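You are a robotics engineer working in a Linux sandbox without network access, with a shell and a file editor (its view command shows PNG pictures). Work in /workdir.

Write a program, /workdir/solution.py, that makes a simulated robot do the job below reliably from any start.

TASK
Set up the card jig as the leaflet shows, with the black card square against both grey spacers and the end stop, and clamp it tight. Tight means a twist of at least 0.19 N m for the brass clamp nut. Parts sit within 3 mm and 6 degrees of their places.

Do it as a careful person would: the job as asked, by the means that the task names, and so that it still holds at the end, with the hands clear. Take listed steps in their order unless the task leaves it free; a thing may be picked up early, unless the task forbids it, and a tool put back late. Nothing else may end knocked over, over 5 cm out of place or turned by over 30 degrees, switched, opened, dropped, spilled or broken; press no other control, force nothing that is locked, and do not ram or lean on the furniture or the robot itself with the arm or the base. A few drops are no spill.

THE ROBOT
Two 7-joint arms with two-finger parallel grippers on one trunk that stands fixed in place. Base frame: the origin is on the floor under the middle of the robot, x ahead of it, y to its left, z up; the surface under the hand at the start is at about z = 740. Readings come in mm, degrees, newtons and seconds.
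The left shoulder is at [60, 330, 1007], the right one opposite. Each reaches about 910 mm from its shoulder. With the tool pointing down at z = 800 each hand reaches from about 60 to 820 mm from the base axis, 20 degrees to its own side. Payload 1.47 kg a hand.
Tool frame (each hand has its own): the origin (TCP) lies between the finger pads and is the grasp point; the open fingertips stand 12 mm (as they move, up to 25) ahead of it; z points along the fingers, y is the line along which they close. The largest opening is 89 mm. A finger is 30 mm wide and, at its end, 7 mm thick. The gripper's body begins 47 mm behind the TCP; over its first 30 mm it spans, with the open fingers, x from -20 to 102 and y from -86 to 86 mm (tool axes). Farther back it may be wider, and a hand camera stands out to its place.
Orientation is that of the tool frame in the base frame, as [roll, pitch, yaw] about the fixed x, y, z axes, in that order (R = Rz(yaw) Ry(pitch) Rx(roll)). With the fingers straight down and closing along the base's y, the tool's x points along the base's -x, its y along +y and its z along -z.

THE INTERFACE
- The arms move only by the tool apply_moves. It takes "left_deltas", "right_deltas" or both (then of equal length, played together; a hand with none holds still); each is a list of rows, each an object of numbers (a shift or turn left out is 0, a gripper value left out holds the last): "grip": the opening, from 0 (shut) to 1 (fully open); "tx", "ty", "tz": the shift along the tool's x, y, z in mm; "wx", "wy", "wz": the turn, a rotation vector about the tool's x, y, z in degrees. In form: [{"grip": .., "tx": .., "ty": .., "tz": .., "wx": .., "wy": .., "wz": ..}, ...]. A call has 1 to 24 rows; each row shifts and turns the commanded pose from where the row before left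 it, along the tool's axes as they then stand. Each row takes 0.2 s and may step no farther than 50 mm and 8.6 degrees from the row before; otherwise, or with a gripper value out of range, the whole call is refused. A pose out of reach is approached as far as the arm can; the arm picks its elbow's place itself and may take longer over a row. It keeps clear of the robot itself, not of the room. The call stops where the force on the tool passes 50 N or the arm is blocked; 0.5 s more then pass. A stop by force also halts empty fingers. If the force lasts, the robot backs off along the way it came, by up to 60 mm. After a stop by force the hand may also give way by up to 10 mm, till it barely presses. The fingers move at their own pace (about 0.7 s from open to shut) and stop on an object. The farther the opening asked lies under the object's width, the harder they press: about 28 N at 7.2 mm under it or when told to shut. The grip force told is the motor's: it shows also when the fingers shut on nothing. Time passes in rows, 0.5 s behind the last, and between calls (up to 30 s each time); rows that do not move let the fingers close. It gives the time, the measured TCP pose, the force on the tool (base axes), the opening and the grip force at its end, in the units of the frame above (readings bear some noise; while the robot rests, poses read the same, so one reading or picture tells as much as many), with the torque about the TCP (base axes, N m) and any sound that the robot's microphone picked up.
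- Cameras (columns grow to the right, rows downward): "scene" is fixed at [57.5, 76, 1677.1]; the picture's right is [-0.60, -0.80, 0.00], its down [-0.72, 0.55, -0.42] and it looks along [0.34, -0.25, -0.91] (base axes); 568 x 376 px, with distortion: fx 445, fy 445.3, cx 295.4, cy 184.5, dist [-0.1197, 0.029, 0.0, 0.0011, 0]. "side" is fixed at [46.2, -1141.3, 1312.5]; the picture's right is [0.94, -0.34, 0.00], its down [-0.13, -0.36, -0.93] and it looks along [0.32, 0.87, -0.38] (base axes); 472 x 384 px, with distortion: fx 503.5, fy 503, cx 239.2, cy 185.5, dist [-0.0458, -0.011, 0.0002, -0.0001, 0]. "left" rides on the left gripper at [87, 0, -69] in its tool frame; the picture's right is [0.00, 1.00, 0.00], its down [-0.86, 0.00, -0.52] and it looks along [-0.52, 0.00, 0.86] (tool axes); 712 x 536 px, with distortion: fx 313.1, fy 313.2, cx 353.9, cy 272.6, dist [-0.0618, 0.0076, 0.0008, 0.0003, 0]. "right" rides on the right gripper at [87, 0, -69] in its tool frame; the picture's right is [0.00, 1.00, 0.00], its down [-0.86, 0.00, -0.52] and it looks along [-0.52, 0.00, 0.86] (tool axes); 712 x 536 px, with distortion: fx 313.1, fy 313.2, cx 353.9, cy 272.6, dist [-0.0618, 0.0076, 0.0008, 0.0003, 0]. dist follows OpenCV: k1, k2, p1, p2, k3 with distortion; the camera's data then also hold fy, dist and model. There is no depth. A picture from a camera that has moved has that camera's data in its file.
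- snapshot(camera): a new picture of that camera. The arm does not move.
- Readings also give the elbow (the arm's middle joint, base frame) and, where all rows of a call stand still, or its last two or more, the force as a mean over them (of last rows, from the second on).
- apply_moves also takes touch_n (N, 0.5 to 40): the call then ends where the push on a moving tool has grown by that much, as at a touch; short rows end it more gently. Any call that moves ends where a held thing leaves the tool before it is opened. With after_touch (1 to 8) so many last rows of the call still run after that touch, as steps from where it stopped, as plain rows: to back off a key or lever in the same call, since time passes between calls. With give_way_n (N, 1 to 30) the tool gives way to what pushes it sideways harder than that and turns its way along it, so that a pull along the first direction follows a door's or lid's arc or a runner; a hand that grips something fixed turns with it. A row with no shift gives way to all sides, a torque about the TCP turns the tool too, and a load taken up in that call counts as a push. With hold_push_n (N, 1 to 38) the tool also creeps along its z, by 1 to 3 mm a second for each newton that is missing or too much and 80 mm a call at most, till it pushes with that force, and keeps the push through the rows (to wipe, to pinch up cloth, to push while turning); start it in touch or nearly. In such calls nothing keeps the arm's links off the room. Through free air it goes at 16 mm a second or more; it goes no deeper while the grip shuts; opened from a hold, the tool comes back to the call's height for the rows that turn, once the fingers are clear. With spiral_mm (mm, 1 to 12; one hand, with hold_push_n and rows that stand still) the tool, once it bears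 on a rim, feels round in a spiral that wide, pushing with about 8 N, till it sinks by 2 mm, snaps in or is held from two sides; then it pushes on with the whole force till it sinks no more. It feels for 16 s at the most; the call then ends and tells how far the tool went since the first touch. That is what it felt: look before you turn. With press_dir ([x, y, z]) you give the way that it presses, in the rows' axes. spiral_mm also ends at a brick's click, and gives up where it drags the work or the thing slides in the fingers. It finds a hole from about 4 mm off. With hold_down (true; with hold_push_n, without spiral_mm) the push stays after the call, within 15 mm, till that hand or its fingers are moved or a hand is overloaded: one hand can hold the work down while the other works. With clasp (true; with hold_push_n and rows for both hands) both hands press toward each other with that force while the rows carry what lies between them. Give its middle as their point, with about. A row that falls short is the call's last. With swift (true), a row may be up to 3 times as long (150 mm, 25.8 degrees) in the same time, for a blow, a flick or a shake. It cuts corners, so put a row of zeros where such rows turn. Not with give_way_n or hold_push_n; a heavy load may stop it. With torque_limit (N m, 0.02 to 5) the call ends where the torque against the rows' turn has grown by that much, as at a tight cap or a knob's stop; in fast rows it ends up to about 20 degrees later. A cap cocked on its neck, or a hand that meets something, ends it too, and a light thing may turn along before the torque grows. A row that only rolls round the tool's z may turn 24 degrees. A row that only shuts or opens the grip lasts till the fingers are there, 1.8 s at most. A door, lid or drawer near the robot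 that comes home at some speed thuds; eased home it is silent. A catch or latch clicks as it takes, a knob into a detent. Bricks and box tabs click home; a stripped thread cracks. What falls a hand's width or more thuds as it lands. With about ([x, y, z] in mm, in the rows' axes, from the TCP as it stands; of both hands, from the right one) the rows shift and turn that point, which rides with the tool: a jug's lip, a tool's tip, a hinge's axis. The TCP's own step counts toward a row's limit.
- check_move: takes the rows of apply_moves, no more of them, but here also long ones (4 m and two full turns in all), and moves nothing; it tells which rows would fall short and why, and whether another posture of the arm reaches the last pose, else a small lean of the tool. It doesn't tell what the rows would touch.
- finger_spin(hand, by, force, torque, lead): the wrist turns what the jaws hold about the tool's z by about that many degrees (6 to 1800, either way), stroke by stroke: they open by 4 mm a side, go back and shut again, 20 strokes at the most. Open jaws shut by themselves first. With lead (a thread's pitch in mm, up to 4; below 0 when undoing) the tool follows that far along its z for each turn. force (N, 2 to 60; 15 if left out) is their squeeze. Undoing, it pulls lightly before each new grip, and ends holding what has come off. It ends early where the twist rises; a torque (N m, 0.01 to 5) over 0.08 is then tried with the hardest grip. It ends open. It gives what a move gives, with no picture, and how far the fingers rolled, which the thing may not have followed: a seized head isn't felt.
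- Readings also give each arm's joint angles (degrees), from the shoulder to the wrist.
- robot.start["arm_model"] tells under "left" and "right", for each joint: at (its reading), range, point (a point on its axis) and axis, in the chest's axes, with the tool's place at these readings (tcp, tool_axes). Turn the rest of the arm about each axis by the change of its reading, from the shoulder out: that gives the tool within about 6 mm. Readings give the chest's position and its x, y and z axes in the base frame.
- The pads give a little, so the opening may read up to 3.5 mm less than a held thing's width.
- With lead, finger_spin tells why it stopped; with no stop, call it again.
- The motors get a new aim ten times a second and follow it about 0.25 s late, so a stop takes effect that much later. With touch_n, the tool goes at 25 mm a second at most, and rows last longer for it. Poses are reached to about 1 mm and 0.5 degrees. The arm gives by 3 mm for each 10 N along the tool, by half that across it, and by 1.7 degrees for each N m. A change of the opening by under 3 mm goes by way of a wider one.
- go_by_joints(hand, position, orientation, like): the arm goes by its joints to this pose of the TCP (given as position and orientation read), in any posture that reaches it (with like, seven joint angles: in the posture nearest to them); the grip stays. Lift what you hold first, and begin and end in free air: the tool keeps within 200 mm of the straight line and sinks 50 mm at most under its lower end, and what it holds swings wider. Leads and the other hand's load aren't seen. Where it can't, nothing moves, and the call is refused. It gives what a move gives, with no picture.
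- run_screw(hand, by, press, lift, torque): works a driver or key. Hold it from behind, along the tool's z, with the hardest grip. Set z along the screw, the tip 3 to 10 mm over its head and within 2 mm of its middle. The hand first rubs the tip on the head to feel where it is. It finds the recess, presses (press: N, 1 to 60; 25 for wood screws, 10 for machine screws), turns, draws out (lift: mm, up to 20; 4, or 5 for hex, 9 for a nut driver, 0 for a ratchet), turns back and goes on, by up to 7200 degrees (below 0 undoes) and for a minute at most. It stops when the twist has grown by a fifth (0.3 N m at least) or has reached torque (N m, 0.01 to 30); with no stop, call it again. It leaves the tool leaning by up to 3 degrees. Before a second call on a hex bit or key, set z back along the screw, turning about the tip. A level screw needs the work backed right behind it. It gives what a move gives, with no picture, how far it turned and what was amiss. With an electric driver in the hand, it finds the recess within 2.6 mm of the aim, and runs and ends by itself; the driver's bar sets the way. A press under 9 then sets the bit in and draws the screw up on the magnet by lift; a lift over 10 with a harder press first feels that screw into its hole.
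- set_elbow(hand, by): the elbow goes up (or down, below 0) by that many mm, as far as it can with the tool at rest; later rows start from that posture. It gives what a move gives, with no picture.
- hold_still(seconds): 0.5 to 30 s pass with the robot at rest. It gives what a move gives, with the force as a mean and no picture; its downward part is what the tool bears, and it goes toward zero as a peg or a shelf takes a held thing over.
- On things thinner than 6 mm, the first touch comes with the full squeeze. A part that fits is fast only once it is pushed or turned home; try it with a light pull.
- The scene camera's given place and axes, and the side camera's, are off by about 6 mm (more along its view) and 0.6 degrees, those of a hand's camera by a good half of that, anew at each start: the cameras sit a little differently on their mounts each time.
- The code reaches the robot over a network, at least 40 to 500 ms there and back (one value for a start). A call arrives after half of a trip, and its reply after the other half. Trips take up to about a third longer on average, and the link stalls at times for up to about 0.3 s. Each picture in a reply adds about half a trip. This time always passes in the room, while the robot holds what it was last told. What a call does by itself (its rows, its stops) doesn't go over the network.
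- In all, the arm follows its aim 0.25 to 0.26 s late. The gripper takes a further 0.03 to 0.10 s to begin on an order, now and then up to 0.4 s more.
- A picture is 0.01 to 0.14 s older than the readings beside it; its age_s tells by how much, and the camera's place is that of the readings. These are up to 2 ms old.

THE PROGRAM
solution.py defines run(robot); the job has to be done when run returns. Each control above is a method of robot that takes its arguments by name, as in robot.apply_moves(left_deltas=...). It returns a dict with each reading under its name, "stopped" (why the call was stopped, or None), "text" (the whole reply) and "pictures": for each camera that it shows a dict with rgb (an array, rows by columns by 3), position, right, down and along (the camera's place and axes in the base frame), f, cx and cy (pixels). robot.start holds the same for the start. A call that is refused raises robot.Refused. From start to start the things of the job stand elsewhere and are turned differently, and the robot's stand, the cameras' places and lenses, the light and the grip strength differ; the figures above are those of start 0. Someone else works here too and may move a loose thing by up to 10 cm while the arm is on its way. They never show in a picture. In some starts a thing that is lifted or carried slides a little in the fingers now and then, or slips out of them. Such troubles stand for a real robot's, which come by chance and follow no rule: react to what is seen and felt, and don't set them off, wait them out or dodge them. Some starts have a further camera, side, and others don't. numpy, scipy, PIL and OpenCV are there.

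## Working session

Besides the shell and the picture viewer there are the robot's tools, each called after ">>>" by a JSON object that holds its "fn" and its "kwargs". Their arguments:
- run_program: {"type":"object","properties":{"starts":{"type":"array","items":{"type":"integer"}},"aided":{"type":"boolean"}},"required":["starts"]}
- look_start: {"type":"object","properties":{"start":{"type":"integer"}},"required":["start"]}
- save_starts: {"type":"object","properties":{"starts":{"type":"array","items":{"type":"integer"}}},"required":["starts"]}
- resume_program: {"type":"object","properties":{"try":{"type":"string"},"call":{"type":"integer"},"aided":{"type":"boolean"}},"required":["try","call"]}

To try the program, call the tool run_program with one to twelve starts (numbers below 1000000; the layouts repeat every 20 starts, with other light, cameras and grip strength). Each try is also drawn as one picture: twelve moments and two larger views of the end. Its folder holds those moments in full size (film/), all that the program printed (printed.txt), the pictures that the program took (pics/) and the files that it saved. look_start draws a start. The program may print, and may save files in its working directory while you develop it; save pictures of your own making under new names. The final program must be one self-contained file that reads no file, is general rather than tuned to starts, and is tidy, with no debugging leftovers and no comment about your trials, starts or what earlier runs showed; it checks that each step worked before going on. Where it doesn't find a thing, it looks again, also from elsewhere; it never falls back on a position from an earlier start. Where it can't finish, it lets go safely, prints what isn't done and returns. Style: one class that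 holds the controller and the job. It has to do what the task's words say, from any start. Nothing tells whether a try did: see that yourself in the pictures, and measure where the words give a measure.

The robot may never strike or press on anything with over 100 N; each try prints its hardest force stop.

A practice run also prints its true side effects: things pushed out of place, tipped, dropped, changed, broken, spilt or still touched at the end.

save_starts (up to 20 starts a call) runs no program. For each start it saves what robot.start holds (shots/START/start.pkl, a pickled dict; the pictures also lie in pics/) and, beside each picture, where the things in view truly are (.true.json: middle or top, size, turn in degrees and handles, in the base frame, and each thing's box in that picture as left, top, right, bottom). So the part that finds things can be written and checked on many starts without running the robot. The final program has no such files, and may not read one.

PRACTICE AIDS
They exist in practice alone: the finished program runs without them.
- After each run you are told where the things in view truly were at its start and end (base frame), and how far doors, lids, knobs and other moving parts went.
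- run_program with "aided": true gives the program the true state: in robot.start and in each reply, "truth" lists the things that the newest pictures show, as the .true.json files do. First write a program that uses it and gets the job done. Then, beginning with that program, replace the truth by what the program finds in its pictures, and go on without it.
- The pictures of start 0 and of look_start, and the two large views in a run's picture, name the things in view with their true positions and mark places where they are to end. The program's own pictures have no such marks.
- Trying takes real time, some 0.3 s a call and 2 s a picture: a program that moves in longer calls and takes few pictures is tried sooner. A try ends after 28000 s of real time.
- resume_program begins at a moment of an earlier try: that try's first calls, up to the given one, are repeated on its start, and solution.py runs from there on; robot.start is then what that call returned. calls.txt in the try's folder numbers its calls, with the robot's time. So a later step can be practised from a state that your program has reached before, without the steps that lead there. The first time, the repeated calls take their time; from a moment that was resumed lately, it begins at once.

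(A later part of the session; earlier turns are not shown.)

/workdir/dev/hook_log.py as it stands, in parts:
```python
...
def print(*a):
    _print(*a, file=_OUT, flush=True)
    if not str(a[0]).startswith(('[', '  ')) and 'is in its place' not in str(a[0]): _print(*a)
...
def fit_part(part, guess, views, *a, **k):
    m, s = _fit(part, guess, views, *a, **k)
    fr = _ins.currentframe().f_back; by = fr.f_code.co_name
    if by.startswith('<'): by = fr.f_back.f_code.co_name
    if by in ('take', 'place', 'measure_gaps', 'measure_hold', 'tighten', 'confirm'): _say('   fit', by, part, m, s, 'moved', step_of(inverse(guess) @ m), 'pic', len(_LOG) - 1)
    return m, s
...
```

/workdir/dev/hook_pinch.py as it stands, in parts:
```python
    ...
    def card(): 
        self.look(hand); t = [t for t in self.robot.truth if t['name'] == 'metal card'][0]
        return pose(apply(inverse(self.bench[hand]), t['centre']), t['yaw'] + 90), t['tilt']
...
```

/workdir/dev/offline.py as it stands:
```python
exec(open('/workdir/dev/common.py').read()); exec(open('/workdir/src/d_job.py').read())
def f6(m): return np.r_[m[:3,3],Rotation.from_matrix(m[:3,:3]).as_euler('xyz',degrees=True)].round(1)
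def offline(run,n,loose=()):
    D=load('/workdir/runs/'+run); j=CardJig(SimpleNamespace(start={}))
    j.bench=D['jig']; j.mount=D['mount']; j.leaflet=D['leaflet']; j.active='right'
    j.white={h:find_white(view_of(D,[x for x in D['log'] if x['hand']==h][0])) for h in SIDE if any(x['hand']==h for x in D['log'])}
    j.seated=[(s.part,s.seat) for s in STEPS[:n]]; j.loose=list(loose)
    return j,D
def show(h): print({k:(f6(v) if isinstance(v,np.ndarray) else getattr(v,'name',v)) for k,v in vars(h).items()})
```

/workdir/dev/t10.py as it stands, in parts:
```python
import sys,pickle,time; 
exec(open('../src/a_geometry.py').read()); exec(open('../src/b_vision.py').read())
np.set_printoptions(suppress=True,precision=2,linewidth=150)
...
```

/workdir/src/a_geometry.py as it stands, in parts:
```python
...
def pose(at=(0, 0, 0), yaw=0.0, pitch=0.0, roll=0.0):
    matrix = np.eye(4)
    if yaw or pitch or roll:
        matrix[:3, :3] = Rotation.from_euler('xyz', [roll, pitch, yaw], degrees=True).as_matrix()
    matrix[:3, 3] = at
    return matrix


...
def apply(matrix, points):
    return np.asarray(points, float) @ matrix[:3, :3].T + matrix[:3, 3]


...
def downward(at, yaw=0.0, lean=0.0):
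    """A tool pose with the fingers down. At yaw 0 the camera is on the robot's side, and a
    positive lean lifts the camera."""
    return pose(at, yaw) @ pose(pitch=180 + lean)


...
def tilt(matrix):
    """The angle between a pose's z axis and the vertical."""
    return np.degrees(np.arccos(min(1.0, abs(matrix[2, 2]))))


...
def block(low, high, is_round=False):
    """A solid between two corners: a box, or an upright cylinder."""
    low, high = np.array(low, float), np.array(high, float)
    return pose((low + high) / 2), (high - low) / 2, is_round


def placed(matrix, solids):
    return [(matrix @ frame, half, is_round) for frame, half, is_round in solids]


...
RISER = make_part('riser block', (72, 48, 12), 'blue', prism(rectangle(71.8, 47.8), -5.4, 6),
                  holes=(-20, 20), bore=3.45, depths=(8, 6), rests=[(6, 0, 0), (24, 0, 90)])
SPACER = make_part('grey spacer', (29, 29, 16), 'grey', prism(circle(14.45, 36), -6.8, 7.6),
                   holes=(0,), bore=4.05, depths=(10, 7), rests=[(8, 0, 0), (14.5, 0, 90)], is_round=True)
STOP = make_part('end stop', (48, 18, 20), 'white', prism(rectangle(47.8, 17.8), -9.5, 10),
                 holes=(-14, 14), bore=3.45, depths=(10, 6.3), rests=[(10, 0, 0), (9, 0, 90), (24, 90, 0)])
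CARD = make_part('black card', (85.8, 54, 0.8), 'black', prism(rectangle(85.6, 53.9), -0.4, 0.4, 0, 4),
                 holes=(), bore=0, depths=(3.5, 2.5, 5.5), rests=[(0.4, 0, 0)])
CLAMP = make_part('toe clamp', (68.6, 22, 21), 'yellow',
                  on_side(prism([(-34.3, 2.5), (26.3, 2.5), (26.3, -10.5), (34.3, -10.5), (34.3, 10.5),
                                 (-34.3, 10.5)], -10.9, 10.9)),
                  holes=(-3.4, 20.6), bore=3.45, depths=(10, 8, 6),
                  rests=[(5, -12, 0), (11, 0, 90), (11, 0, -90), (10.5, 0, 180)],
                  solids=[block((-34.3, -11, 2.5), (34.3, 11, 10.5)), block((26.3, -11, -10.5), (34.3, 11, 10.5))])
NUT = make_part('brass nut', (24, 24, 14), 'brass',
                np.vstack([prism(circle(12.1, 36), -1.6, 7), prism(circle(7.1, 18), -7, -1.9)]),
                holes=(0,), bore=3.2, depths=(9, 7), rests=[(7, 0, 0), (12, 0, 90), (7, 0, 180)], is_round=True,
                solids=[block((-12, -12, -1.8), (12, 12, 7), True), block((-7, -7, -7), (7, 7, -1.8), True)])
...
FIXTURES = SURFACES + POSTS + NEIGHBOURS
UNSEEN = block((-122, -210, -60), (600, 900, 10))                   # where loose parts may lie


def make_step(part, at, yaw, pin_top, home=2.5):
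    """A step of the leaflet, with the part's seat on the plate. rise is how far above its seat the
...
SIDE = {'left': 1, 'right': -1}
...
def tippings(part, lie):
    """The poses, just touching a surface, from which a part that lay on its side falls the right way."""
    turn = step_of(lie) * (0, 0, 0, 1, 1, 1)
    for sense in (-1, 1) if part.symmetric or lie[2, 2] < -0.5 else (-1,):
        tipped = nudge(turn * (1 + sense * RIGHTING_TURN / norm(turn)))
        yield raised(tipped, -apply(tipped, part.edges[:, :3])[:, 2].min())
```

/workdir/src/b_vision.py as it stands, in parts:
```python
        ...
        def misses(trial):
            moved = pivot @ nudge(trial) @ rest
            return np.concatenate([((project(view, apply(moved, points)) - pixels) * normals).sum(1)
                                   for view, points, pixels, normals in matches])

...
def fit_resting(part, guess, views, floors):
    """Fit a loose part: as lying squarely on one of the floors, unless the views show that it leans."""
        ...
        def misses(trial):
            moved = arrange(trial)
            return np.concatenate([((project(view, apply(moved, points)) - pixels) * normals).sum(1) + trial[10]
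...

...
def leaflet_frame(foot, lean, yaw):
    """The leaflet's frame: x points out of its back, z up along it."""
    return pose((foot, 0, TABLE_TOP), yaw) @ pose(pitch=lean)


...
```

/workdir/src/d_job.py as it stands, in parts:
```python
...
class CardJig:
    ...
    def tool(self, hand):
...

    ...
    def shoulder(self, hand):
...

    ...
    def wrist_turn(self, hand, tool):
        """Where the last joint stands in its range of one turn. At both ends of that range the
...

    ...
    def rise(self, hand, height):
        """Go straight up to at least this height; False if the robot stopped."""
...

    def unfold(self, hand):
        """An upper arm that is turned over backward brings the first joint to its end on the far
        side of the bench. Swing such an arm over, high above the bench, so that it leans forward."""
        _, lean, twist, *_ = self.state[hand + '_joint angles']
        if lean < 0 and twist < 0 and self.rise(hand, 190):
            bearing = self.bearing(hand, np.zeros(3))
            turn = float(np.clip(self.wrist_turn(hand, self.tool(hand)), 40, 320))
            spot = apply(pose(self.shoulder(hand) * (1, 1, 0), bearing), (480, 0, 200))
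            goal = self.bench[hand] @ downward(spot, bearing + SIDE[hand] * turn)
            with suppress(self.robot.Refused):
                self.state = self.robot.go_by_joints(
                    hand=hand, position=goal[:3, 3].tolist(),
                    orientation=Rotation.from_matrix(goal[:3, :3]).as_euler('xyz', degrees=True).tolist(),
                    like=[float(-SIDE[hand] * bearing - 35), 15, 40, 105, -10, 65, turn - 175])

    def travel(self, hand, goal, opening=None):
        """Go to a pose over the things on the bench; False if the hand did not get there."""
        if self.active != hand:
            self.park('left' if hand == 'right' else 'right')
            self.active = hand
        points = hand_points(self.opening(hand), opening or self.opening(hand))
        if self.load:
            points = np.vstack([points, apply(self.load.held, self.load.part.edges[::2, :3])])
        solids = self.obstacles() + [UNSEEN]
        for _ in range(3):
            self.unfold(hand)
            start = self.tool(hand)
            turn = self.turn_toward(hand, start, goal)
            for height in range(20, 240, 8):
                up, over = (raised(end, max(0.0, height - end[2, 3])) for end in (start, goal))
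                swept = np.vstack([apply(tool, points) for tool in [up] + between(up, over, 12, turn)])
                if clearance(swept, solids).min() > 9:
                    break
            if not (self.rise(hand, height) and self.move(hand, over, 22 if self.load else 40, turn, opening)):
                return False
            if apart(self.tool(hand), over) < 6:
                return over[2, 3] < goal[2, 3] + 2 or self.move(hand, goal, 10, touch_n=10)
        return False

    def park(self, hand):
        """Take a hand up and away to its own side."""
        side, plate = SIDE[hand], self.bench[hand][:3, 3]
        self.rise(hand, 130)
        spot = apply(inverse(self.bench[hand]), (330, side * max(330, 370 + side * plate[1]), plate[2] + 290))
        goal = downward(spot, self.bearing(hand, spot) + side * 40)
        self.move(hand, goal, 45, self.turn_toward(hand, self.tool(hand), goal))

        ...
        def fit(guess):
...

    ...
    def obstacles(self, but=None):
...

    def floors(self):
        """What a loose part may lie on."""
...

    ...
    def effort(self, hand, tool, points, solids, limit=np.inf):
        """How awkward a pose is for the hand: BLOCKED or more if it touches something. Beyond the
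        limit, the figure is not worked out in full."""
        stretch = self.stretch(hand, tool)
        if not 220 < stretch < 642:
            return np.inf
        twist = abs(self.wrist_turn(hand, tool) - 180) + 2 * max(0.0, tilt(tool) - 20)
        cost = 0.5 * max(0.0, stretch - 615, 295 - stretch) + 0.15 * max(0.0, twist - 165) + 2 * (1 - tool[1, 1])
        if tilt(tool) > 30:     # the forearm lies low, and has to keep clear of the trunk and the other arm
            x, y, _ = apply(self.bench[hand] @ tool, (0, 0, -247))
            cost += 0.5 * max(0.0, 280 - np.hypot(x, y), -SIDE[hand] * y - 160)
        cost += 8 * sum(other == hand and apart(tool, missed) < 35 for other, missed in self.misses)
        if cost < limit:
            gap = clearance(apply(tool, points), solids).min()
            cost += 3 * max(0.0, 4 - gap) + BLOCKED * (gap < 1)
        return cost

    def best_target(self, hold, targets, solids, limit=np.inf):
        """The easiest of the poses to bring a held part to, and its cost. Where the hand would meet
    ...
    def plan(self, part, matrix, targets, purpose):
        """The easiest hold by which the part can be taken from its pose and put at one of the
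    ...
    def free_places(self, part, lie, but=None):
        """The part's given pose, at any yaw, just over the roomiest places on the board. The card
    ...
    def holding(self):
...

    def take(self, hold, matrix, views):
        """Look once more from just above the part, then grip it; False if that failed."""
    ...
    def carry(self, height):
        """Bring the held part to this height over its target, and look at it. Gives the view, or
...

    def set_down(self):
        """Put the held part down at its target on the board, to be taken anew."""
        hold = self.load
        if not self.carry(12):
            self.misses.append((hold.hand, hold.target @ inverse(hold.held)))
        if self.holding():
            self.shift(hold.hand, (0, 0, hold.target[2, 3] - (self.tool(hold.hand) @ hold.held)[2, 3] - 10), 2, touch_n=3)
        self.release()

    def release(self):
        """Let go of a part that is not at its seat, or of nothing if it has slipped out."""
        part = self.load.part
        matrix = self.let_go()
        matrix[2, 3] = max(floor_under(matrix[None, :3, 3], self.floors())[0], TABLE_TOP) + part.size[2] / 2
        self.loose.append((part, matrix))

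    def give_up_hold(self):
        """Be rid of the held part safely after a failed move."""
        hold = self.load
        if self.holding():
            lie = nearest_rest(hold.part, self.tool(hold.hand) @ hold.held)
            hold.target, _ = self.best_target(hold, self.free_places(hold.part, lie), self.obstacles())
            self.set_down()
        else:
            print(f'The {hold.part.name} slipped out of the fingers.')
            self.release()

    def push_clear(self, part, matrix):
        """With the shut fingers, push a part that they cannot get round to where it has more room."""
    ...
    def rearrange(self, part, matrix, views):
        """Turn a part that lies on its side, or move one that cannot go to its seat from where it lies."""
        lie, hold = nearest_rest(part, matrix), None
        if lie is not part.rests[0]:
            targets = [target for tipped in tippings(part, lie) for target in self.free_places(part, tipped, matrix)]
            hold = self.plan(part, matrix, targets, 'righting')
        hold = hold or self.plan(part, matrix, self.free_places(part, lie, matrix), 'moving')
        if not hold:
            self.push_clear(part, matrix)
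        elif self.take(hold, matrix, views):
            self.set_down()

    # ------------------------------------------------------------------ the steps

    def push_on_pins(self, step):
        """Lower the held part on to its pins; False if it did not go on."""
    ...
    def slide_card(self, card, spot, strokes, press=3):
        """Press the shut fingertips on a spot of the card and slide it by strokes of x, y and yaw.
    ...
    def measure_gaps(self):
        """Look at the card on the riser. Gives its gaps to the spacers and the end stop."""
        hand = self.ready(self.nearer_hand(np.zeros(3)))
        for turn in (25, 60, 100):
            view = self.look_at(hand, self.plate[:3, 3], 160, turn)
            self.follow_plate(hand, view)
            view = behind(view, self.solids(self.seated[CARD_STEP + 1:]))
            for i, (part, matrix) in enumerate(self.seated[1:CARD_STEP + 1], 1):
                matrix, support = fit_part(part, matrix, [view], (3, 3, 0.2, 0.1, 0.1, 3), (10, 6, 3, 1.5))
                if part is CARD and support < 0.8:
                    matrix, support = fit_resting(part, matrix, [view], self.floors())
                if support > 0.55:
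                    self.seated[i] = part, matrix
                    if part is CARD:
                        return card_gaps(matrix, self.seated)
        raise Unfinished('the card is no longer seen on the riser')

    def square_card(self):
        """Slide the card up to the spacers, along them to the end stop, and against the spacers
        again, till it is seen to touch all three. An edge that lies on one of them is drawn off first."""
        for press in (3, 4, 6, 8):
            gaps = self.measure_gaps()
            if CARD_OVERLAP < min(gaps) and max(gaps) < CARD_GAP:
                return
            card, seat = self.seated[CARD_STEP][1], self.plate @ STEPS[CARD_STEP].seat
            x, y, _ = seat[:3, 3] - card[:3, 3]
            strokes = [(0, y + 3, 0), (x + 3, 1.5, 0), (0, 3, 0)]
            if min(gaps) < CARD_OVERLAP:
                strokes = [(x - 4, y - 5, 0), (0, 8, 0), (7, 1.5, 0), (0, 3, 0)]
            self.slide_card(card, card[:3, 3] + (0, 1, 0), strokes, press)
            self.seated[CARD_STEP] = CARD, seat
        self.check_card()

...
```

```bash
cd /workdir; python - <<'EOF'
p='src/d_job.py'; s=open(p).read()
def rep(old,new):
    global s
    assert s.count(old)==1,old; s=s.replace(old,new)
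a=s.index("    def unfold("); b=s.index("    def travel(")
s=s[:a]+'''    def is_folded(self, hand):
        """Whether the arm is in a posture that brings a joint to its end somewhere over the bench:
        with the upper arm turned over backward, or the wrist bent the other way."""
        _, lean, twist, _, roll, bend, _ = self.state[hand + '_joint angles']
        return max(lean, twist) < 0 or bend < 5 or max(abs(twist), abs(roll)) > 110

    def unfold(self, hand):
        """Swing the arm, high above the bench, into the posture in which it leans forward."""
        if self.rise(hand, 240) and self.tool(hand)[2, 3] > 130:
            bearing = self.bearing(hand, np.zeros(3))
            turn = float(np.clip(self.wrist_turn(hand, self.tool(hand)), 40, 320))
            spot = apply(pose(self.shoulder(hand) * (1, 1, 0), bearing), (460, 0, 230))
            goal = self.bench[hand] @ downward(spot, bearing + SIDE[hand] * turn)
            with suppress(self.robot.Refused):
                self.state = self.robot.go_by_joints(
                    hand=hand, position=goal[:3, 3].tolist(),
                    orientation=Rotation.from_matrix(goal[:3, :3]).as_euler('xyz', degrees=True).tolist(),
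                    like=[float(-SIDE[hand] * bearing - 35), 15, 40, 105, -10, 65, turn - 175])

'''+s[b:]
rep('''        for _ in range(3):
            self.unfold(hand)
''','''        for attempt in range(3):
            if attempt == 2 or self.is_folded(hand):
                self.unfold(hand)
''')
rep('''        side, plate = SIDE[hand], self.bench[hand][:3, 3]
        self.rise(hand, 130)
''','''        side, plate = SIDE[hand], self.bench[hand][:3, 3]
        if tilt(self.tool(hand)) > 30:
            self.unfold(hand)
        self.rise(hand, 130)
''')
rep('''        if tilt(tool) > 30:     # the forearm lies low, and has to keep clear of the trunk and the other arm
            x, y, _ = apply(self.bench[hand] @ tool, (0, 0, -247))
            cost += 0.5 * max(0.0, 280 - np.hypot(x, y), -SIDE[hand] * y - 160)
''','''        if tilt(tool) > 30:     # the wrist lies low: keep it off the trunk, the other arm and all that stands up
            x, y, _ = apply(self.bench[hand] @ tool, (0, 0, -247))
            cost += 0.5 * max(0.0, 280 - np.hypot(x, y), -SIDE[hand] * y - 160)
            solids = solids + CROWDED
''')
a=s.index("    def set_down("); b=s.index("    def release(")
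s=s[:a]+'''    def set_down(self, targets):
        """Put the held part down at the easiest of these poses, to be taken anew."""
        hold = self.load
        for _ in range(3):
            hold.target, _ = self.best_target(hold, targets, self.obstacles())
            if self.carry(12) or not self.holding():
                break
            self.misses.append((hold.hand, hold.target @ inverse(hold.held)))
        if self.holding():
            height = (self.tool(hold.hand) @ hold.held)[2, 3] - hold.target[2, 3]
            self.shift(hold.hand, (0, 0, -height - 10), 2, touch_n=3)
        self.release()

'''+s[b:]
rep('''            hold.target, _ = self.best_target(hold, self.free_places(hold.part, lie), self.obstacles())
            self.set_down()
''','''            self.set_down(self.free_places(hold.part, lie))
''')
rep('''        hold = hold or self.plan(part, matrix, self.free_places(part, lie, matrix), 'moving')
        if not hold:
            self.push_clear(part, matrix)
        elif self.take(hold, matrix, views):
            self.set_down()
''','''        if not hold:
            targets = self.free_places(part, lie, matrix)
            hold = self.plan(part, matrix, targets, 'moving')
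        if not hold:
            self.push_clear(part, matrix)
        elif self.take(hold, matrix, views):
            self.set_down(targets)
''')
rep('''                matrix, support = fit_part(part, matrix, [view], (3, 3, 0.2, 0.1, 0.1, 3), (10, 6, 3, 1.5))
                if part is CARD and support < 0.8:
                    matrix, support = fit_resting(part, matrix, [view], self.floors())
''','''                matrix, support = fit_part(part, matrix, [view], (3, 3, 0.2, 0.1, 0.1, 3), (10, 6, 3, 1.5))
                if part is CARD and support < 0.8:
                    shifts = [pose((x, y, 0)) for x in (0, -6, -12) for y in (0, -5, -10, -15, -20)]
                    matrix, support = max((fit_resting(part, shift @ matrix, [view], self.floors())
                                           for shift in shifts), key=lambda fit: fit[1])
''')
rep('''            self.slide_card(card, card[:3, 3] + (0, 1, 0), strokes, press)
''','''            spot = np.maximum(card[:3, 3], seat[:3, 3] - 7) + (0, 1, 0)
            self.slide_card(card, spot, strokes, press)
''')
open(p,'w').write(s)
p='src/a_geometry.py'; s=open(p).read()
rep('''UNSEEN = block((-122, -210, -60), (600, 900, 10))                   # where loose parts may lie
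''','''UNSEEN = block((-122, -210, -60), (600, 900, 10))                   # where loose parts may lie
CROWDED = [block((-45, -85, -60), (65, 70, 38)),                    # the jig's pins, and the other kit's parts
           block((-107.5, 215, -60), (92.5, 646, 36))]
''')
open(p,'w').write(s)
EOF
cat > dev/t46.py <<'EOF'
exec(open('/workdir/dev/offline.py').read())
# righting plans for every plate place
j,D=offline('023_start108',6,[])
for px,py,foot in [(372,-201,138),(372,-51,138),(372,-151,175),(422,0,138),(472,-201,138),(522,0,138),(572,-101,138),(522,-151,138)]:
    j.bench={h:pose((px,py,760)) for h in SIDE}; j.leaflet=placed(leaflet_frame(foot,30,0),[block((-4,-215,-10),(200,210,320))])
    out=[]
    for part,ri in ((NUT,2),(NUT,1),(SPACER,1),(STOP,1),(CLAMP,1),(CLAMP,3),(RISER,1)):
      for at,yaw in (((-50,-140,-12),40),((-50,140,-12),200)):
        m=pose(at,yaw)@part.rests[ri]; j.loose=[(part,m)]
        T=[t for tp in tippings(part,part.rests[ri]) for t in j.free_places(part,tp,m)]
        h=j.plan(part,m,T,'righting')
        out.append(f"{part.name[-4:]}{ri}:"+(f"{h.hand[0]}{h.cost:.0f}" if h else '--'))
    print(px,py,*out)
EOF
time python dev/t46.py
```

```text
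372 -201  nut2:r29  nut2:r11  nut1:r26  nut1:r12 acer1:r23 acer1:r8 stop1:r30 stop1:r16 lamp1:r30 lamp1:r15 lamp3:r50 lamp3:r22 lock1:r25 lock1:r14
372 -51  nut2:r25  nut2:r11  nut1:r21  nut1:r12 acer1:r18 acer1:r8 stop1:r25 stop1:r16 lamp1:r26 lamp1:r15 lamp3:l23 lamp3:r22 lock1:r20 lock1:r14
372 -151  nut2:l15  nut2:r11  nut1:r24  nut1:r12 acer1:l9 acer1:r8 stop1:r28 stop1:r16 lamp1:r29 lamp1:r14 lamp3:r54 lamp3:r18 lock1:r23 lock1:r13
422 0  nut2:r13  nut2:r11  nut1:r13  nut1:r12 acer1:r10 acer1:r8 stop1:r18 stop1:r16 lamp1:r17 lamp1:r15 lamp3:r24 lamp3:r22 lock1:r16 lock1:r14
472 -201  nut2:r13  nut2:r11  nut1:r13  nut1:r12 acer1:r10 acer1:r8 stop1:r18 stop1:r16 lamp1:r17 lamp1:r15 lamp3:r24 lamp3:r22 lock1:r15 lock1:r13
522 0  nut2:r11  nut2:r11  nut1:r13  nut1:r12 acer1:r7 acer1:r8 stop1:r16 stop1:r16 lamp1:r17 lamp1:r15 lamp3:r22 lamp3:r22 lock1:r13 lock1:r13
572 -101  nut2:r11  nut2:r11  nut1:r13  nut1:r12 acer1:r8 acer1:r8 stop1:r16 stop1:r16 lamp1:r17 lamp1:r15 lamp3:r22 lamp3:r22 lock1:r13 lock1:r13
522 -151  nut2:r11  nut2:r11  nut1:r13  nut1:r12 acer1:r7 acer1:r8 stop1:r16 stop1:r16 lamp1:r17 lamp1:r15 lamp3:r22 lamp3:r22 lock1:r13 lock1:r14
real	1m24.889s
user	1m22.474s
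sys	0m0.438s
```

```bash
cd /workdir && wc -l src/*.py && cat dev/build.sh
```

```text
  397 src/a_geometry.py
  224 src/b_vision.py
  234 src/c_detect.py
  780 src/d_job.py
 1635 total
#!/bin/sh
cd /workdir; cat src/*.py > solution.py; for h in "$@"; do cat dev/hook_$h.py >> solution.py; done; python -m py_compile solution.py
```

```bash
cd /workdir && sed -n 1,420p src/d_job.py
```

```text
# ---------------------------------------------------------------------------------- the job

CALIBRATION_VIEWS = (((30, 0), 270, 30, 15), ((0, -75), 185, 30, -8), ((0, 75), 190, 40, 8),
                     ((-20, 0), 170, 105, 0), ((0, 0), 200, 160, 25))     # aim, distance, wrist turn, lean
LOOKOUTS = [(10, 0), (0, -130), (0, 140), (110, -80), (110, 120), (110, 450), (-30, 320)]
SPACER_LOOKOUT = (100, 300)     # the spacers are kept on the table beside the next board
CARD_DROP = (-1.5, -7.0, 5.0)   # where the card is let go, from its seat: a finger needs room by the spacers
CARD_GAP = 0.5                  # the least gap that a picture can tell from none
CARD_OVERLAP = -2.0             # with less of a gap, the card's edge lies on top of the stop
NUT_TORQUE = 0.27               # N m; safely over the 0.19 that counts as tight
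BLOCKED = 100.0                 # the cost of a pose in which the hand would touch something


class Unfinished(Exception):
    """The job cannot go on; the text says why."""


class CardJig:
    """The controller of both arms, and the job."""

    def __init__(self, robot):
        self.robot = robot
        self.state = robot.start
        self.bench = {}                                         # the bench frame, as each arm reads it
        self.plate = np.eye(4)                                  # where the plate is now
        self.mount = dict.fromkeys(SIDE, CAMERA_MOUNT)
        self.white = {}                                         # for each hand that is calibrated
        self.active = None                                      # the hand that is over the bench
        self.load = None                                        # the hold on the part in that hand
        self.leaflet = []
        self.loose = []                                         # (part, pose) as last seen
        self.seated = []                                        # (part, pose) on the jig
        self.misses = []                                        # (hand, tool pose) where a grip or a move failed

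    # ------------------------------------------------------------------ the arms

    def tool(self, hand):
        roll, pitch, yaw = self.state[hand + '_orientation']
        return inverse(self.bench[hand]) @ pose(self.state[hand + '_position'], yaw, pitch, roll)

    def opening(self, hand):
        return self.state[hand + '_width']

    def shoulder(self, hand):
        return apply(inverse(self.bench[hand]), (60, 330 * SIDE[hand], 1007))

    def bearing(self, hand, point):
        x, y, _ = point - self.shoulder(hand)
        return np.degrees(np.arctan2(y, x))

    def wrist_turn(self, hand, tool):
        """Where the last joint stands in its range of one turn. At both ends of that range the
        camera points at the arm's own shoulder; the elbow can make up for some 25 degrees more."""
        return SIDE[hand] * (heading(tool) - self.bearing(hand, tool[:3, 3])) % 360

    def stretch(self, hand, tool):
        """The distance from shoulder to wrist; the straight arm spans 649 mm."""
        wrist = apply(tool, (0, 0, -247)) - self.shoulder(hand)
        along = wrist @ tool[:3, 2]
        return np.hypot(along, norm(wrist - along * tool[:3, 2]) - 76)

    def turn_toward(self, hand, start, goal):
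        """The turn about the vertical from start to goal that the wrist can make."""
        joint = self.state[hand + '_joint angles'][6] + 180
        now = joint + wrap(self.wrist_turn(hand, start) - joint)
        ends = self.wrist_turn(hand, goal) + np.array([-360, 0, 360])
        end = min(ends[(ends > -15) & (ends < 375)], key=lambda value: abs(value - now))
        swing = wrap(self.bearing(hand, goal[:3, 3]) - self.bearing(hand, start[:3, 3]))
        return SIDE[hand] * (end - now) + swing

    def nearer_hand(self, point):
        return min(SIDE, key=lambda hand: norm(self.shoulder(hand) - point) - 60 * (hand == self.active))

    # ------------------------------------------------------------------ moving

    def send(self, hand, rows, **options):
        """Play rows; False if the robot stopped them."""
        for first in range(0, len(rows), 24):
            self.state = self.robot.apply_moves(**{hand + '_deltas': rows[first:first + 24]}, **options)
            if self.state['stopped']:
                return False
        return True

    def move(self, hand, goal, pace=35.0, turn=None, opening=None, **options):
        """Go straight to a pose, by pace mm a row; False if the robot stopped on the way."""
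        start = self.tool(hand)
        way = [start] + between(start, goal, pace, turn)
        rows = [dict(zip(('tx', 'ty', 'tz', 'wx', 'wy', 'wz'), step_of(inverse(last) @ here).tolist()))
                for last, here in zip(way, way[1:])]
        if opening is not None:
            rows[0]['grip'] = min(1.0, float(opening) / FULL_OPENING)
        return self.send(hand, rows, **options)

    def shift(self, hand, by, pace=35.0, **options):
        return self.move(hand, pose(by) @ self.tool(hand), pace, **options)

    def settle(self, hand, goal, within):
        """Correct the error that a move has left; False if the robot stopped."""
        for _ in range(5):
            error = goal[:3, 3] - self.tool(hand)[:3, 3]
            if norm(error[:2]) < within and abs(error[2]) < 1.5:
                break
            if not self.shift(hand, 0.7 * error, 5):
                return False
        return True

    def grip(self, hand, opening):
        self.send(hand, [{'grip': float(np.clip(opening / FULL_OPENING, 0, 1))}])

    def rise(self, hand, height):
        """Go straight up to at least this height; False if the robot stopped."""
        lack = height - self.tool(hand)[2, 3]
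        return lack < 2 or self.shift(hand, (0, 0, lack), 11 if self.load else 25)

    def is_folded(self, hand):
        """Whether the arm is in a posture that brings a joint to its end somewhere over the bench:
        with the upper arm turned over backward, or the wrist bent the other way."""
        _, lean, twist, _, roll, bend, _ = self.state[hand + '_joint angles']
        return max(lean, twist) < 0 or bend < 5 or max(abs(twist), abs(roll)) > 110

    def unfold(self, hand):
        """Swing the arm, high above the bench, into the posture in which it leans forward."""
        if self.rise(hand, 240) and self.tool(hand)[2, 3] > 130:
            bearing = self.bearing(hand, np.zeros(3))
            turn = float(np.clip(self.wrist_turn(hand, self.tool(hand)), 40, 320))
            spot = apply(pose(self.shoulder(hand) * (1, 1, 0), bearing), (460, 0, 230))
            goal = self.bench[hand] @ downward(spot, bearing + SIDE[hand] * turn)
            with suppress(self.robot.Refused):
                self.state = self.robot.go_by_joints(
                    hand=hand, position=goal[:3, 3].tolist(),
                    orientation=Rotation.from_matrix(goal[:3, :3]).as_euler('xyz', degrees=True).tolist(),
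                    like=[float(-SIDE[hand] * bearing - 35), 15, 40, 105, -10, 65, turn - 175])

    def travel(self, hand, goal, opening=None):
        """Go to a pose over the things on the bench; False if the hand did not get there."""
        if self.active != hand:
            self.park('left' if hand == 'right' else 'right')
            self.active = hand
        points = hand_points(self.opening(hand), opening or self.opening(hand))
        if self.load:
            points = np.vstack([points, apply(self.load.held, self.load.part.edges[::2, :3])])
        solids = self.obstacles() + [UNSEEN]
        for attempt in range(3):
            if attempt == 2 or self.is_folded(hand):
                self.unfold(hand)
            start = self.tool(hand)
            turn = self.turn_toward(hand, start, goal)
            for height in range(20, 240, 8):
                up, over = (raised(end, max(0.0, height - end[2, 3])) for end in (start, goal))
                swept = np.vstack([apply(tool, points) for tool in [up] + between(up, over, 12, turn)])
                if clearance(swept, solids).min() > 9:
                    break
            if not (self.rise(hand, height) and self.move(hand, over, 22 if self.load else 40, turn, opening)):
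                return False
            if apart(self.tool(hand), over) < 6:
                return over[2, 3] < goal[2, 3] + 2 or self.move(hand, goal, 10, touch_n=10)
        return False

    def park(self, hand):
        """Take a hand up and away to its own side."""
        side, plate = SIDE[hand], self.bench[hand][:3, 3]
        if tilt(self.tool(hand)) > 30:
            self.unfold(hand)
        self.rise(hand, 130)
        spot = apply(inverse(self.bench[hand]), (330, side * max(330, 370 + side * plate[1]), plate[2] + 290))
        goal = downward(spot, self.bearing(hand, spot) + side * 40)
        self.move(hand, goal, 45, self.turn_toward(hand, self.tool(hand), goal))

    # ------------------------------------------------------------------ looking

    def look(self, hand):
        picture = self.robot.snapshot(camera=hand)['pictures'][hand]
        tool = self.tool(hand)
        return make_view(picture, tool @ self.mount[hand], placed(tool, hand_solids(self.opening(hand))))

    def look_at(self, hand, point, distance, turn=25.0, lean=12.0):
        """Picture a point from above, with the wrist at the given place in its range."""
        bearing = self.bearing(hand, point)
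        sight = np.array([-np.sin(np.radians(22)), 0, np.cos(np.radians(22))])
        about = downward((0, 0, 0), bearing + SIDE[hand] * turn, lean) @ pose(-CAMERA_MOUNT[:3, 3] - distance * sight)
        for toward_shoulder in range(0, 45, 4):
            goal = pose(point, bearing) @ pose(pitch=-toward_shoulder) @ pose(yaw=-bearing) @ about
            gap = clearance(apply(goal, hand_points(FULL_OPENING, FULL_OPENING)), self.obstacles()).min()
            if self.stretch(hand, goal) < 625 and gap > 12:
                break
        self.travel(hand, goal, None if self.load else FULL_OPENING)
        self.state = self.robot.hold_still(seconds=0.5)
        return self.look(hand)

    def find_plate(self):
        """Place the jig roughly, from the first pictures or else from new ones."""
        pictures = self.state['pictures']
        score, plate = max((spot_plate(fixed_view(pictures[name])) for name in ('scene', 'right', 'left')),
                           key=lambda result: result[0])
        lookouts = [(430, -100), (430, -350), (430, 150), (580, -100)]
        while score < 0.75:
            if not lookouts:
                raise Unfinished('the jig plate was not found')
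            self.bench = dict.fromkeys(SIDE, pose((*lookouts.pop(0), PLATE_HEIGHT)))
            view = self.look_at(self.nearer_hand(np.zeros(3)), np.zeros(3), 420)
            score, plate = spot_plate(reframed(view, self.bench['right']))
        self.bench = dict.fromkeys(SIDE, plate)

    def ready(self, hand):
        """Before a hand's first work, measure the plate and the camera's mount with it."""
        if hand in self.white:
            return hand
        for _ in range(3):
            views = [self.look_at(hand, apply(self.plate, (*aim, 0)), *stance) for aim, *stance in CALIBRATION_VIEWS]
            score, plate = spot_plate(reframed(views[0], self.bench[hand]))
            plate = inverse(self.bench[hand]) @ plate if score > 0.75 and not self.white else self.plate
            correction, plate, support = fit_plate(views, plate, calibrating=True)
            if support > 0.7:
                break
        else:
            raise Unfinished('the jig plate could not be measured')
        error = plate @ inverse(self.plate)
        measured = self.bench[hand] @ error
        self.bench.update({arm: measured for arm in SIDE if arm not in self.white})
        self.mount[hand] = self.mount[hand] @ correction
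        views = [reframed(view, inverse(error)) for view in views[:3]]
        for view in views:
            view.camera = view.camera @ correction
        self.white[hand] = find_white(views[0])
        self.leaflet = self.leaflet or find_leaflet(views)
        for view in reversed(views):
            self.scan(hand, view)
        return hand

    def follow_plate(self, hand, view):
        """The plate lies loose on its board. If the view doesn't show it in its place, look for it
        from above and take the new place over; True if that was needed."""
        def fit(guess):
            on_top = placed(guess @ inverse(self.plate), self.solids(self.seated))
            if self.load:
                on_top += placed(self.tool(hand) @ self.load.held, self.load.part.solids)
            _, plate, support = fit_plate([behind(view, on_top)], guess)
            return pose((*plate[:2, 3], 0), step_of(plate)[5]), support

        plate, support = fit(self.plate)
        if support > 0.8 and apart(plate, self.plate) < 1.6:
            return False
        for turn in (25, 115, 205):
            view = self.look_at(hand, self.plate[:3, 3], 270, turn)
            plate, support = fit(self.plate)
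            if support < 0.8:
                plate, support = fit(inverse(self.bench[hand]) @ spot_plate(reframed(view, self.bench[hand]))[1])
            if support > 0.7:
                shift, self.plate = plate @ inverse(self.plate), plate
                self.seated = [(part, shift @ matrix) for part, matrix in self.seated]
                if self.load:
                    self.load.target = shift @ self.load.target
                return True
        raise Unfinished('the jig plate is no longer seen')

    def solids(self, things, but=None):
        """The solids of (part, pose) pairs, but for the one at the given pose."""
        return [solid for part, matrix in things for solid in placed(matrix, part.solids)
                if but is None or norm(matrix[:3, 3] - but[:3, 3]) > 8]

    def obstacles(self, but=None):
        jig = placed(self.plate, [PLATE] + PIN_SOLIDS) + self.solids(self.seated)
        return FIXTURES + self.leaflet + jig + self.solids(self.loose, but)

    def floors(self):
        """What a loose part may lie on."""
        return SURFACES + placed(self.plate, [PLATE]) + self.solids(self.seated[:1])

    def scan(self, hand, view, sought=None, bar=SURE):
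        """Bring the list of loose parts up to date with a view; gives the poses of the sought kind."""
        wanted = list(dict.fromkeys(step.part for step in STEPS[len(self.seated):]))
        taken = POSTS + NEIGHBOURS + self.leaflet + self.solids(self.seated)
        reach = 0.9 * view.camera[2, 3]
        found = survey(wanted, sought, view, self.white[hand], reach, self.floors(), taken, bar)

        def stands(part, matrix):
            """Whether an earlier sighting still holds."""
            gone = part is sought and norm(matrix[:2, 3] - aim_of(view)) < reach - 40 and in_sight(
                view, apply(matrix, part.edges[:, :3])).all()
            return not gone and not any(other is part and same_place(part, matrix, place) for other, place in found)

        self.loose = found + [thing for thing in self.loose if thing[0] in wanted and stands(*thing)]
        return [matrix for part, matrix in found if part is sought]

    def forget(self, part, matrix):
        """Strike whatever was thought to lie in the place of this part."""
        self.loose = [(other, place) for other, place in self.loose if not (
            same_place(part, place, matrix) if other is part else inside(other, place, placed(matrix, part.solids)))]

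    def inspect(self, part, expected, bar):
        """Measure the part near its expected pose from two close views. Gives its pose and the views, or None."""
        point = expected[:3, 3]
        hand = self.ready(self.nearer_hand(point))
        aside = apply(pose(yaw=self.bearing(hand, point)), (0, -50 * np.sign(point[1]), 0))
        views, guesses = [], []
        for aim in (point + aside, point):
            views.append(self.look_at(hand, aim, 185))
            guesses += [guess for guess in self.scan(hand, views[-1], part, bar) if norm(guess[:2, 3] - point[:2]) < 50]
        others = self.solids(self.seated) + self.solids([thing for thing in self.loose if thing[0] is not part])
        fits = [fit_resting(part, guess, [behind(view, others) for view in views], self.floors())
                for guess in guesses or [expected]]
        matrix, support = max(fits, key=lambda fit: fit[1] - 0.005 * norm(fit[0][:2, 3] - point[:2]))
        if support < (bar - 0.1 if guesses else 0.8):
            return None
        self.forget(part, matrix)
        self.loose.append((part, matrix))
        return matrix, views

    def search(self, part, lookouts, bar, turn):
        """Follow up each sighting of a part of this kind; with none, look from the next lookout."""
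        misses = 0
        while misses < 5:
            known = [matrix for other, matrix in self.loose if other is part]
            if known:
                matrix = min(known, key=lambda matrix: norm(matrix[:3, 3]))
                result = self.inspect(part, matrix, bar)
                if result:
                    return result
                misses += 1
                self.forget(part, matrix)
                lookouts = [matrix[:2, 3]] + lookouts
            if not lookouts:
                break
            point, lookouts = np.array([*lookouts[0], BOARD_TOP]), lookouts[1:]
            hand = self.ready(self.nearer_hand(point))
            self.scan(hand, self.look_at(hand, point, 270, turn + 20 * misses), part, bar)
        return None

    def locate(self, part):
        """Find a loose part of this kind: where it was last seen, else round there, else anywhere.
        If that fails, search once more from another side, and follow up fainter likenesses."""
        last_seen = [matrix[:2, 3] for other, matrix in self.loose if other is part]
        lookouts = [SPACER_LOOKOUT] + LOOKOUTS if part is SPACER else LOOKOUTS + [SPACER_LOOKOUT]
        result = self.search(part, lookouts, SURE, 25) or self.search(part, last_seen + lookouts, DOUBTFUL, 100)
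        if not result:
            raise Unfinished(f'the {part.name} was not found')
        return result

    # ------------------------------------------------------------------ planning a hold

    def effort(self, hand, tool, points, solids, limit=np.inf):
        """How awkward a pose is for the hand: BLOCKED or more if it touches something. Beyond the
        limit, the figure is not worked out in full."""
        stretch = self.stretch(hand, tool)
        if not 220 < stretch < 642:
            return np.inf
        twist = abs(self.wrist_turn(hand, tool) - 180) + 2 * max(0.0, tilt(tool) - 20)
        cost = 0.5 * max(0.0, stretch - 615, 295 - stretch) + 0.15 * max(0.0, twist - 165) + 2 * (1 - tool[1, 1])
        if tilt(tool) > 30:     # the wrist lies low: keep it off the trunk, the other arm and all that stands up
            x, y, _ = apply(self.bench[hand] @ tool, (0, 0, -247))
            cost += 0.5 * max(0.0, 280 - np.hypot(x, y), -SIDE[hand] * y - 160)
            solids = solids + CROWDED
        cost += 8 * sum(other == hand and apart(tool, missed) < 35 for other, missed in self.misses)
        if cost < limit:
            gap = clearance(apply(tool, points), solids).min()
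            cost += 3 * max(0.0, 4 - gap) + BLOCKED * (gap < 1)
        return cost

    def best_target(self, hold, targets, solids, limit=np.inf):
        """The easiest of the poses to bring a held part to, and its cost. Where the hand would meet
        the board before the part does, the part has to be dropped from that much higher."""
        points, grasp = hand_points(hold.across, hold.across + 5), inverse(hold.held)
        best = targets[0]
        for target in targets:
            tool = target @ grasp
            drop = max(0.0, BOARD_TOP + 4 - (points @ tool[2, :3]).min() - tool[2, 3])
            cost = 0.5 * drop ** 2
            if cost < limit:
                cost += self.effort(hold.hand, raised(tool, drop), points, solids, limit - cost)
            if cost < limit:
                best, limit = raised(target, drop), cost
        return best, limit

    def plan(self, part, matrix, targets, purpose):
        """The easiest hold by which the part can be taken from its pose and put at one of the
        targets; None if there is none."""
        solids = self.obstacles(matrix)
        best, least = None, BLOCKED
        for way in sorted(holds(part, matrix, purpose), key=lambda way: way.cost):
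            if way.cost >= least:
                break
            if clearance(apply(inverse(way.held), hand_points(way.across, way.across)), part.solids).min() < 0:
                continue
            tool = matrix @ inverse(way.held)
            for hand, room in product(SIDE, (7, 3.5)):
                hold = SimpleNamespace(part=part, hand=hand, room=room, **vars(way))
                points = hand_points(hold.across, min(hold.across + 2 * room, FULL_OPENING))
                hold.cost += 3 * ((room < 7) != hold.pinch) + (hand != self.active)
                hold.cost += self.effort(hand, raised(tool, 2 * hold.pinch), points, solids, least - hold.cost)
                if hold.cost < least:
                    hold.target, cost = self.best_target(hold, targets, solids, least - hold.cost)
                    if cost < least - hold.cost:
                        best, least = hold, hold.cost + cost
        return best

    def free_places(self, part, lie, but=None):
        """The part's given pose, at any yaw, just over the roomiest places on the board. The card
        goes back on to its posts."""
        if part is CARD:
            return [pose((*CARD_REST[0][:2, 3], 3), yaw) for yaw in (0, 180)]
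        frame, half, _ = BOARD
        places = ground_grid((-80, -170), (81, 171), BOARD_TOP, 10).reshape(-1, 3)
        standing = [solid for solid in self.obstacles(but) if solid[0][2, 3] + solid[1][2] > BOARD_TOP + 1]
        room = np.minimum(clearance(places + (0, 0, 4), standing), (half - np.abs(places - frame[:3, 3]))[:, :2].min(1))
        targets = []
        while not targets or room.max() > 38:
            place = places[room.argmax()]
            targets += [pose(place + (0, 0, 3), yaw) @ lie for yaw in range(0, 360, 30)]
            room[norm(places - place, axis=1) < 50] = 0
        return targets

    # ------------------------------------------------------------------ handling a part

    def holding(self):
        hold = self.load
        return -5 < self.opening(hold.hand) - hold.across < 4 and self.state[hold.hand + '_grasp_force'] > 0.8

    def take(self, hold, matrix, views):
        """Look once more from just above the part, then grip it; False if that failed."""
```

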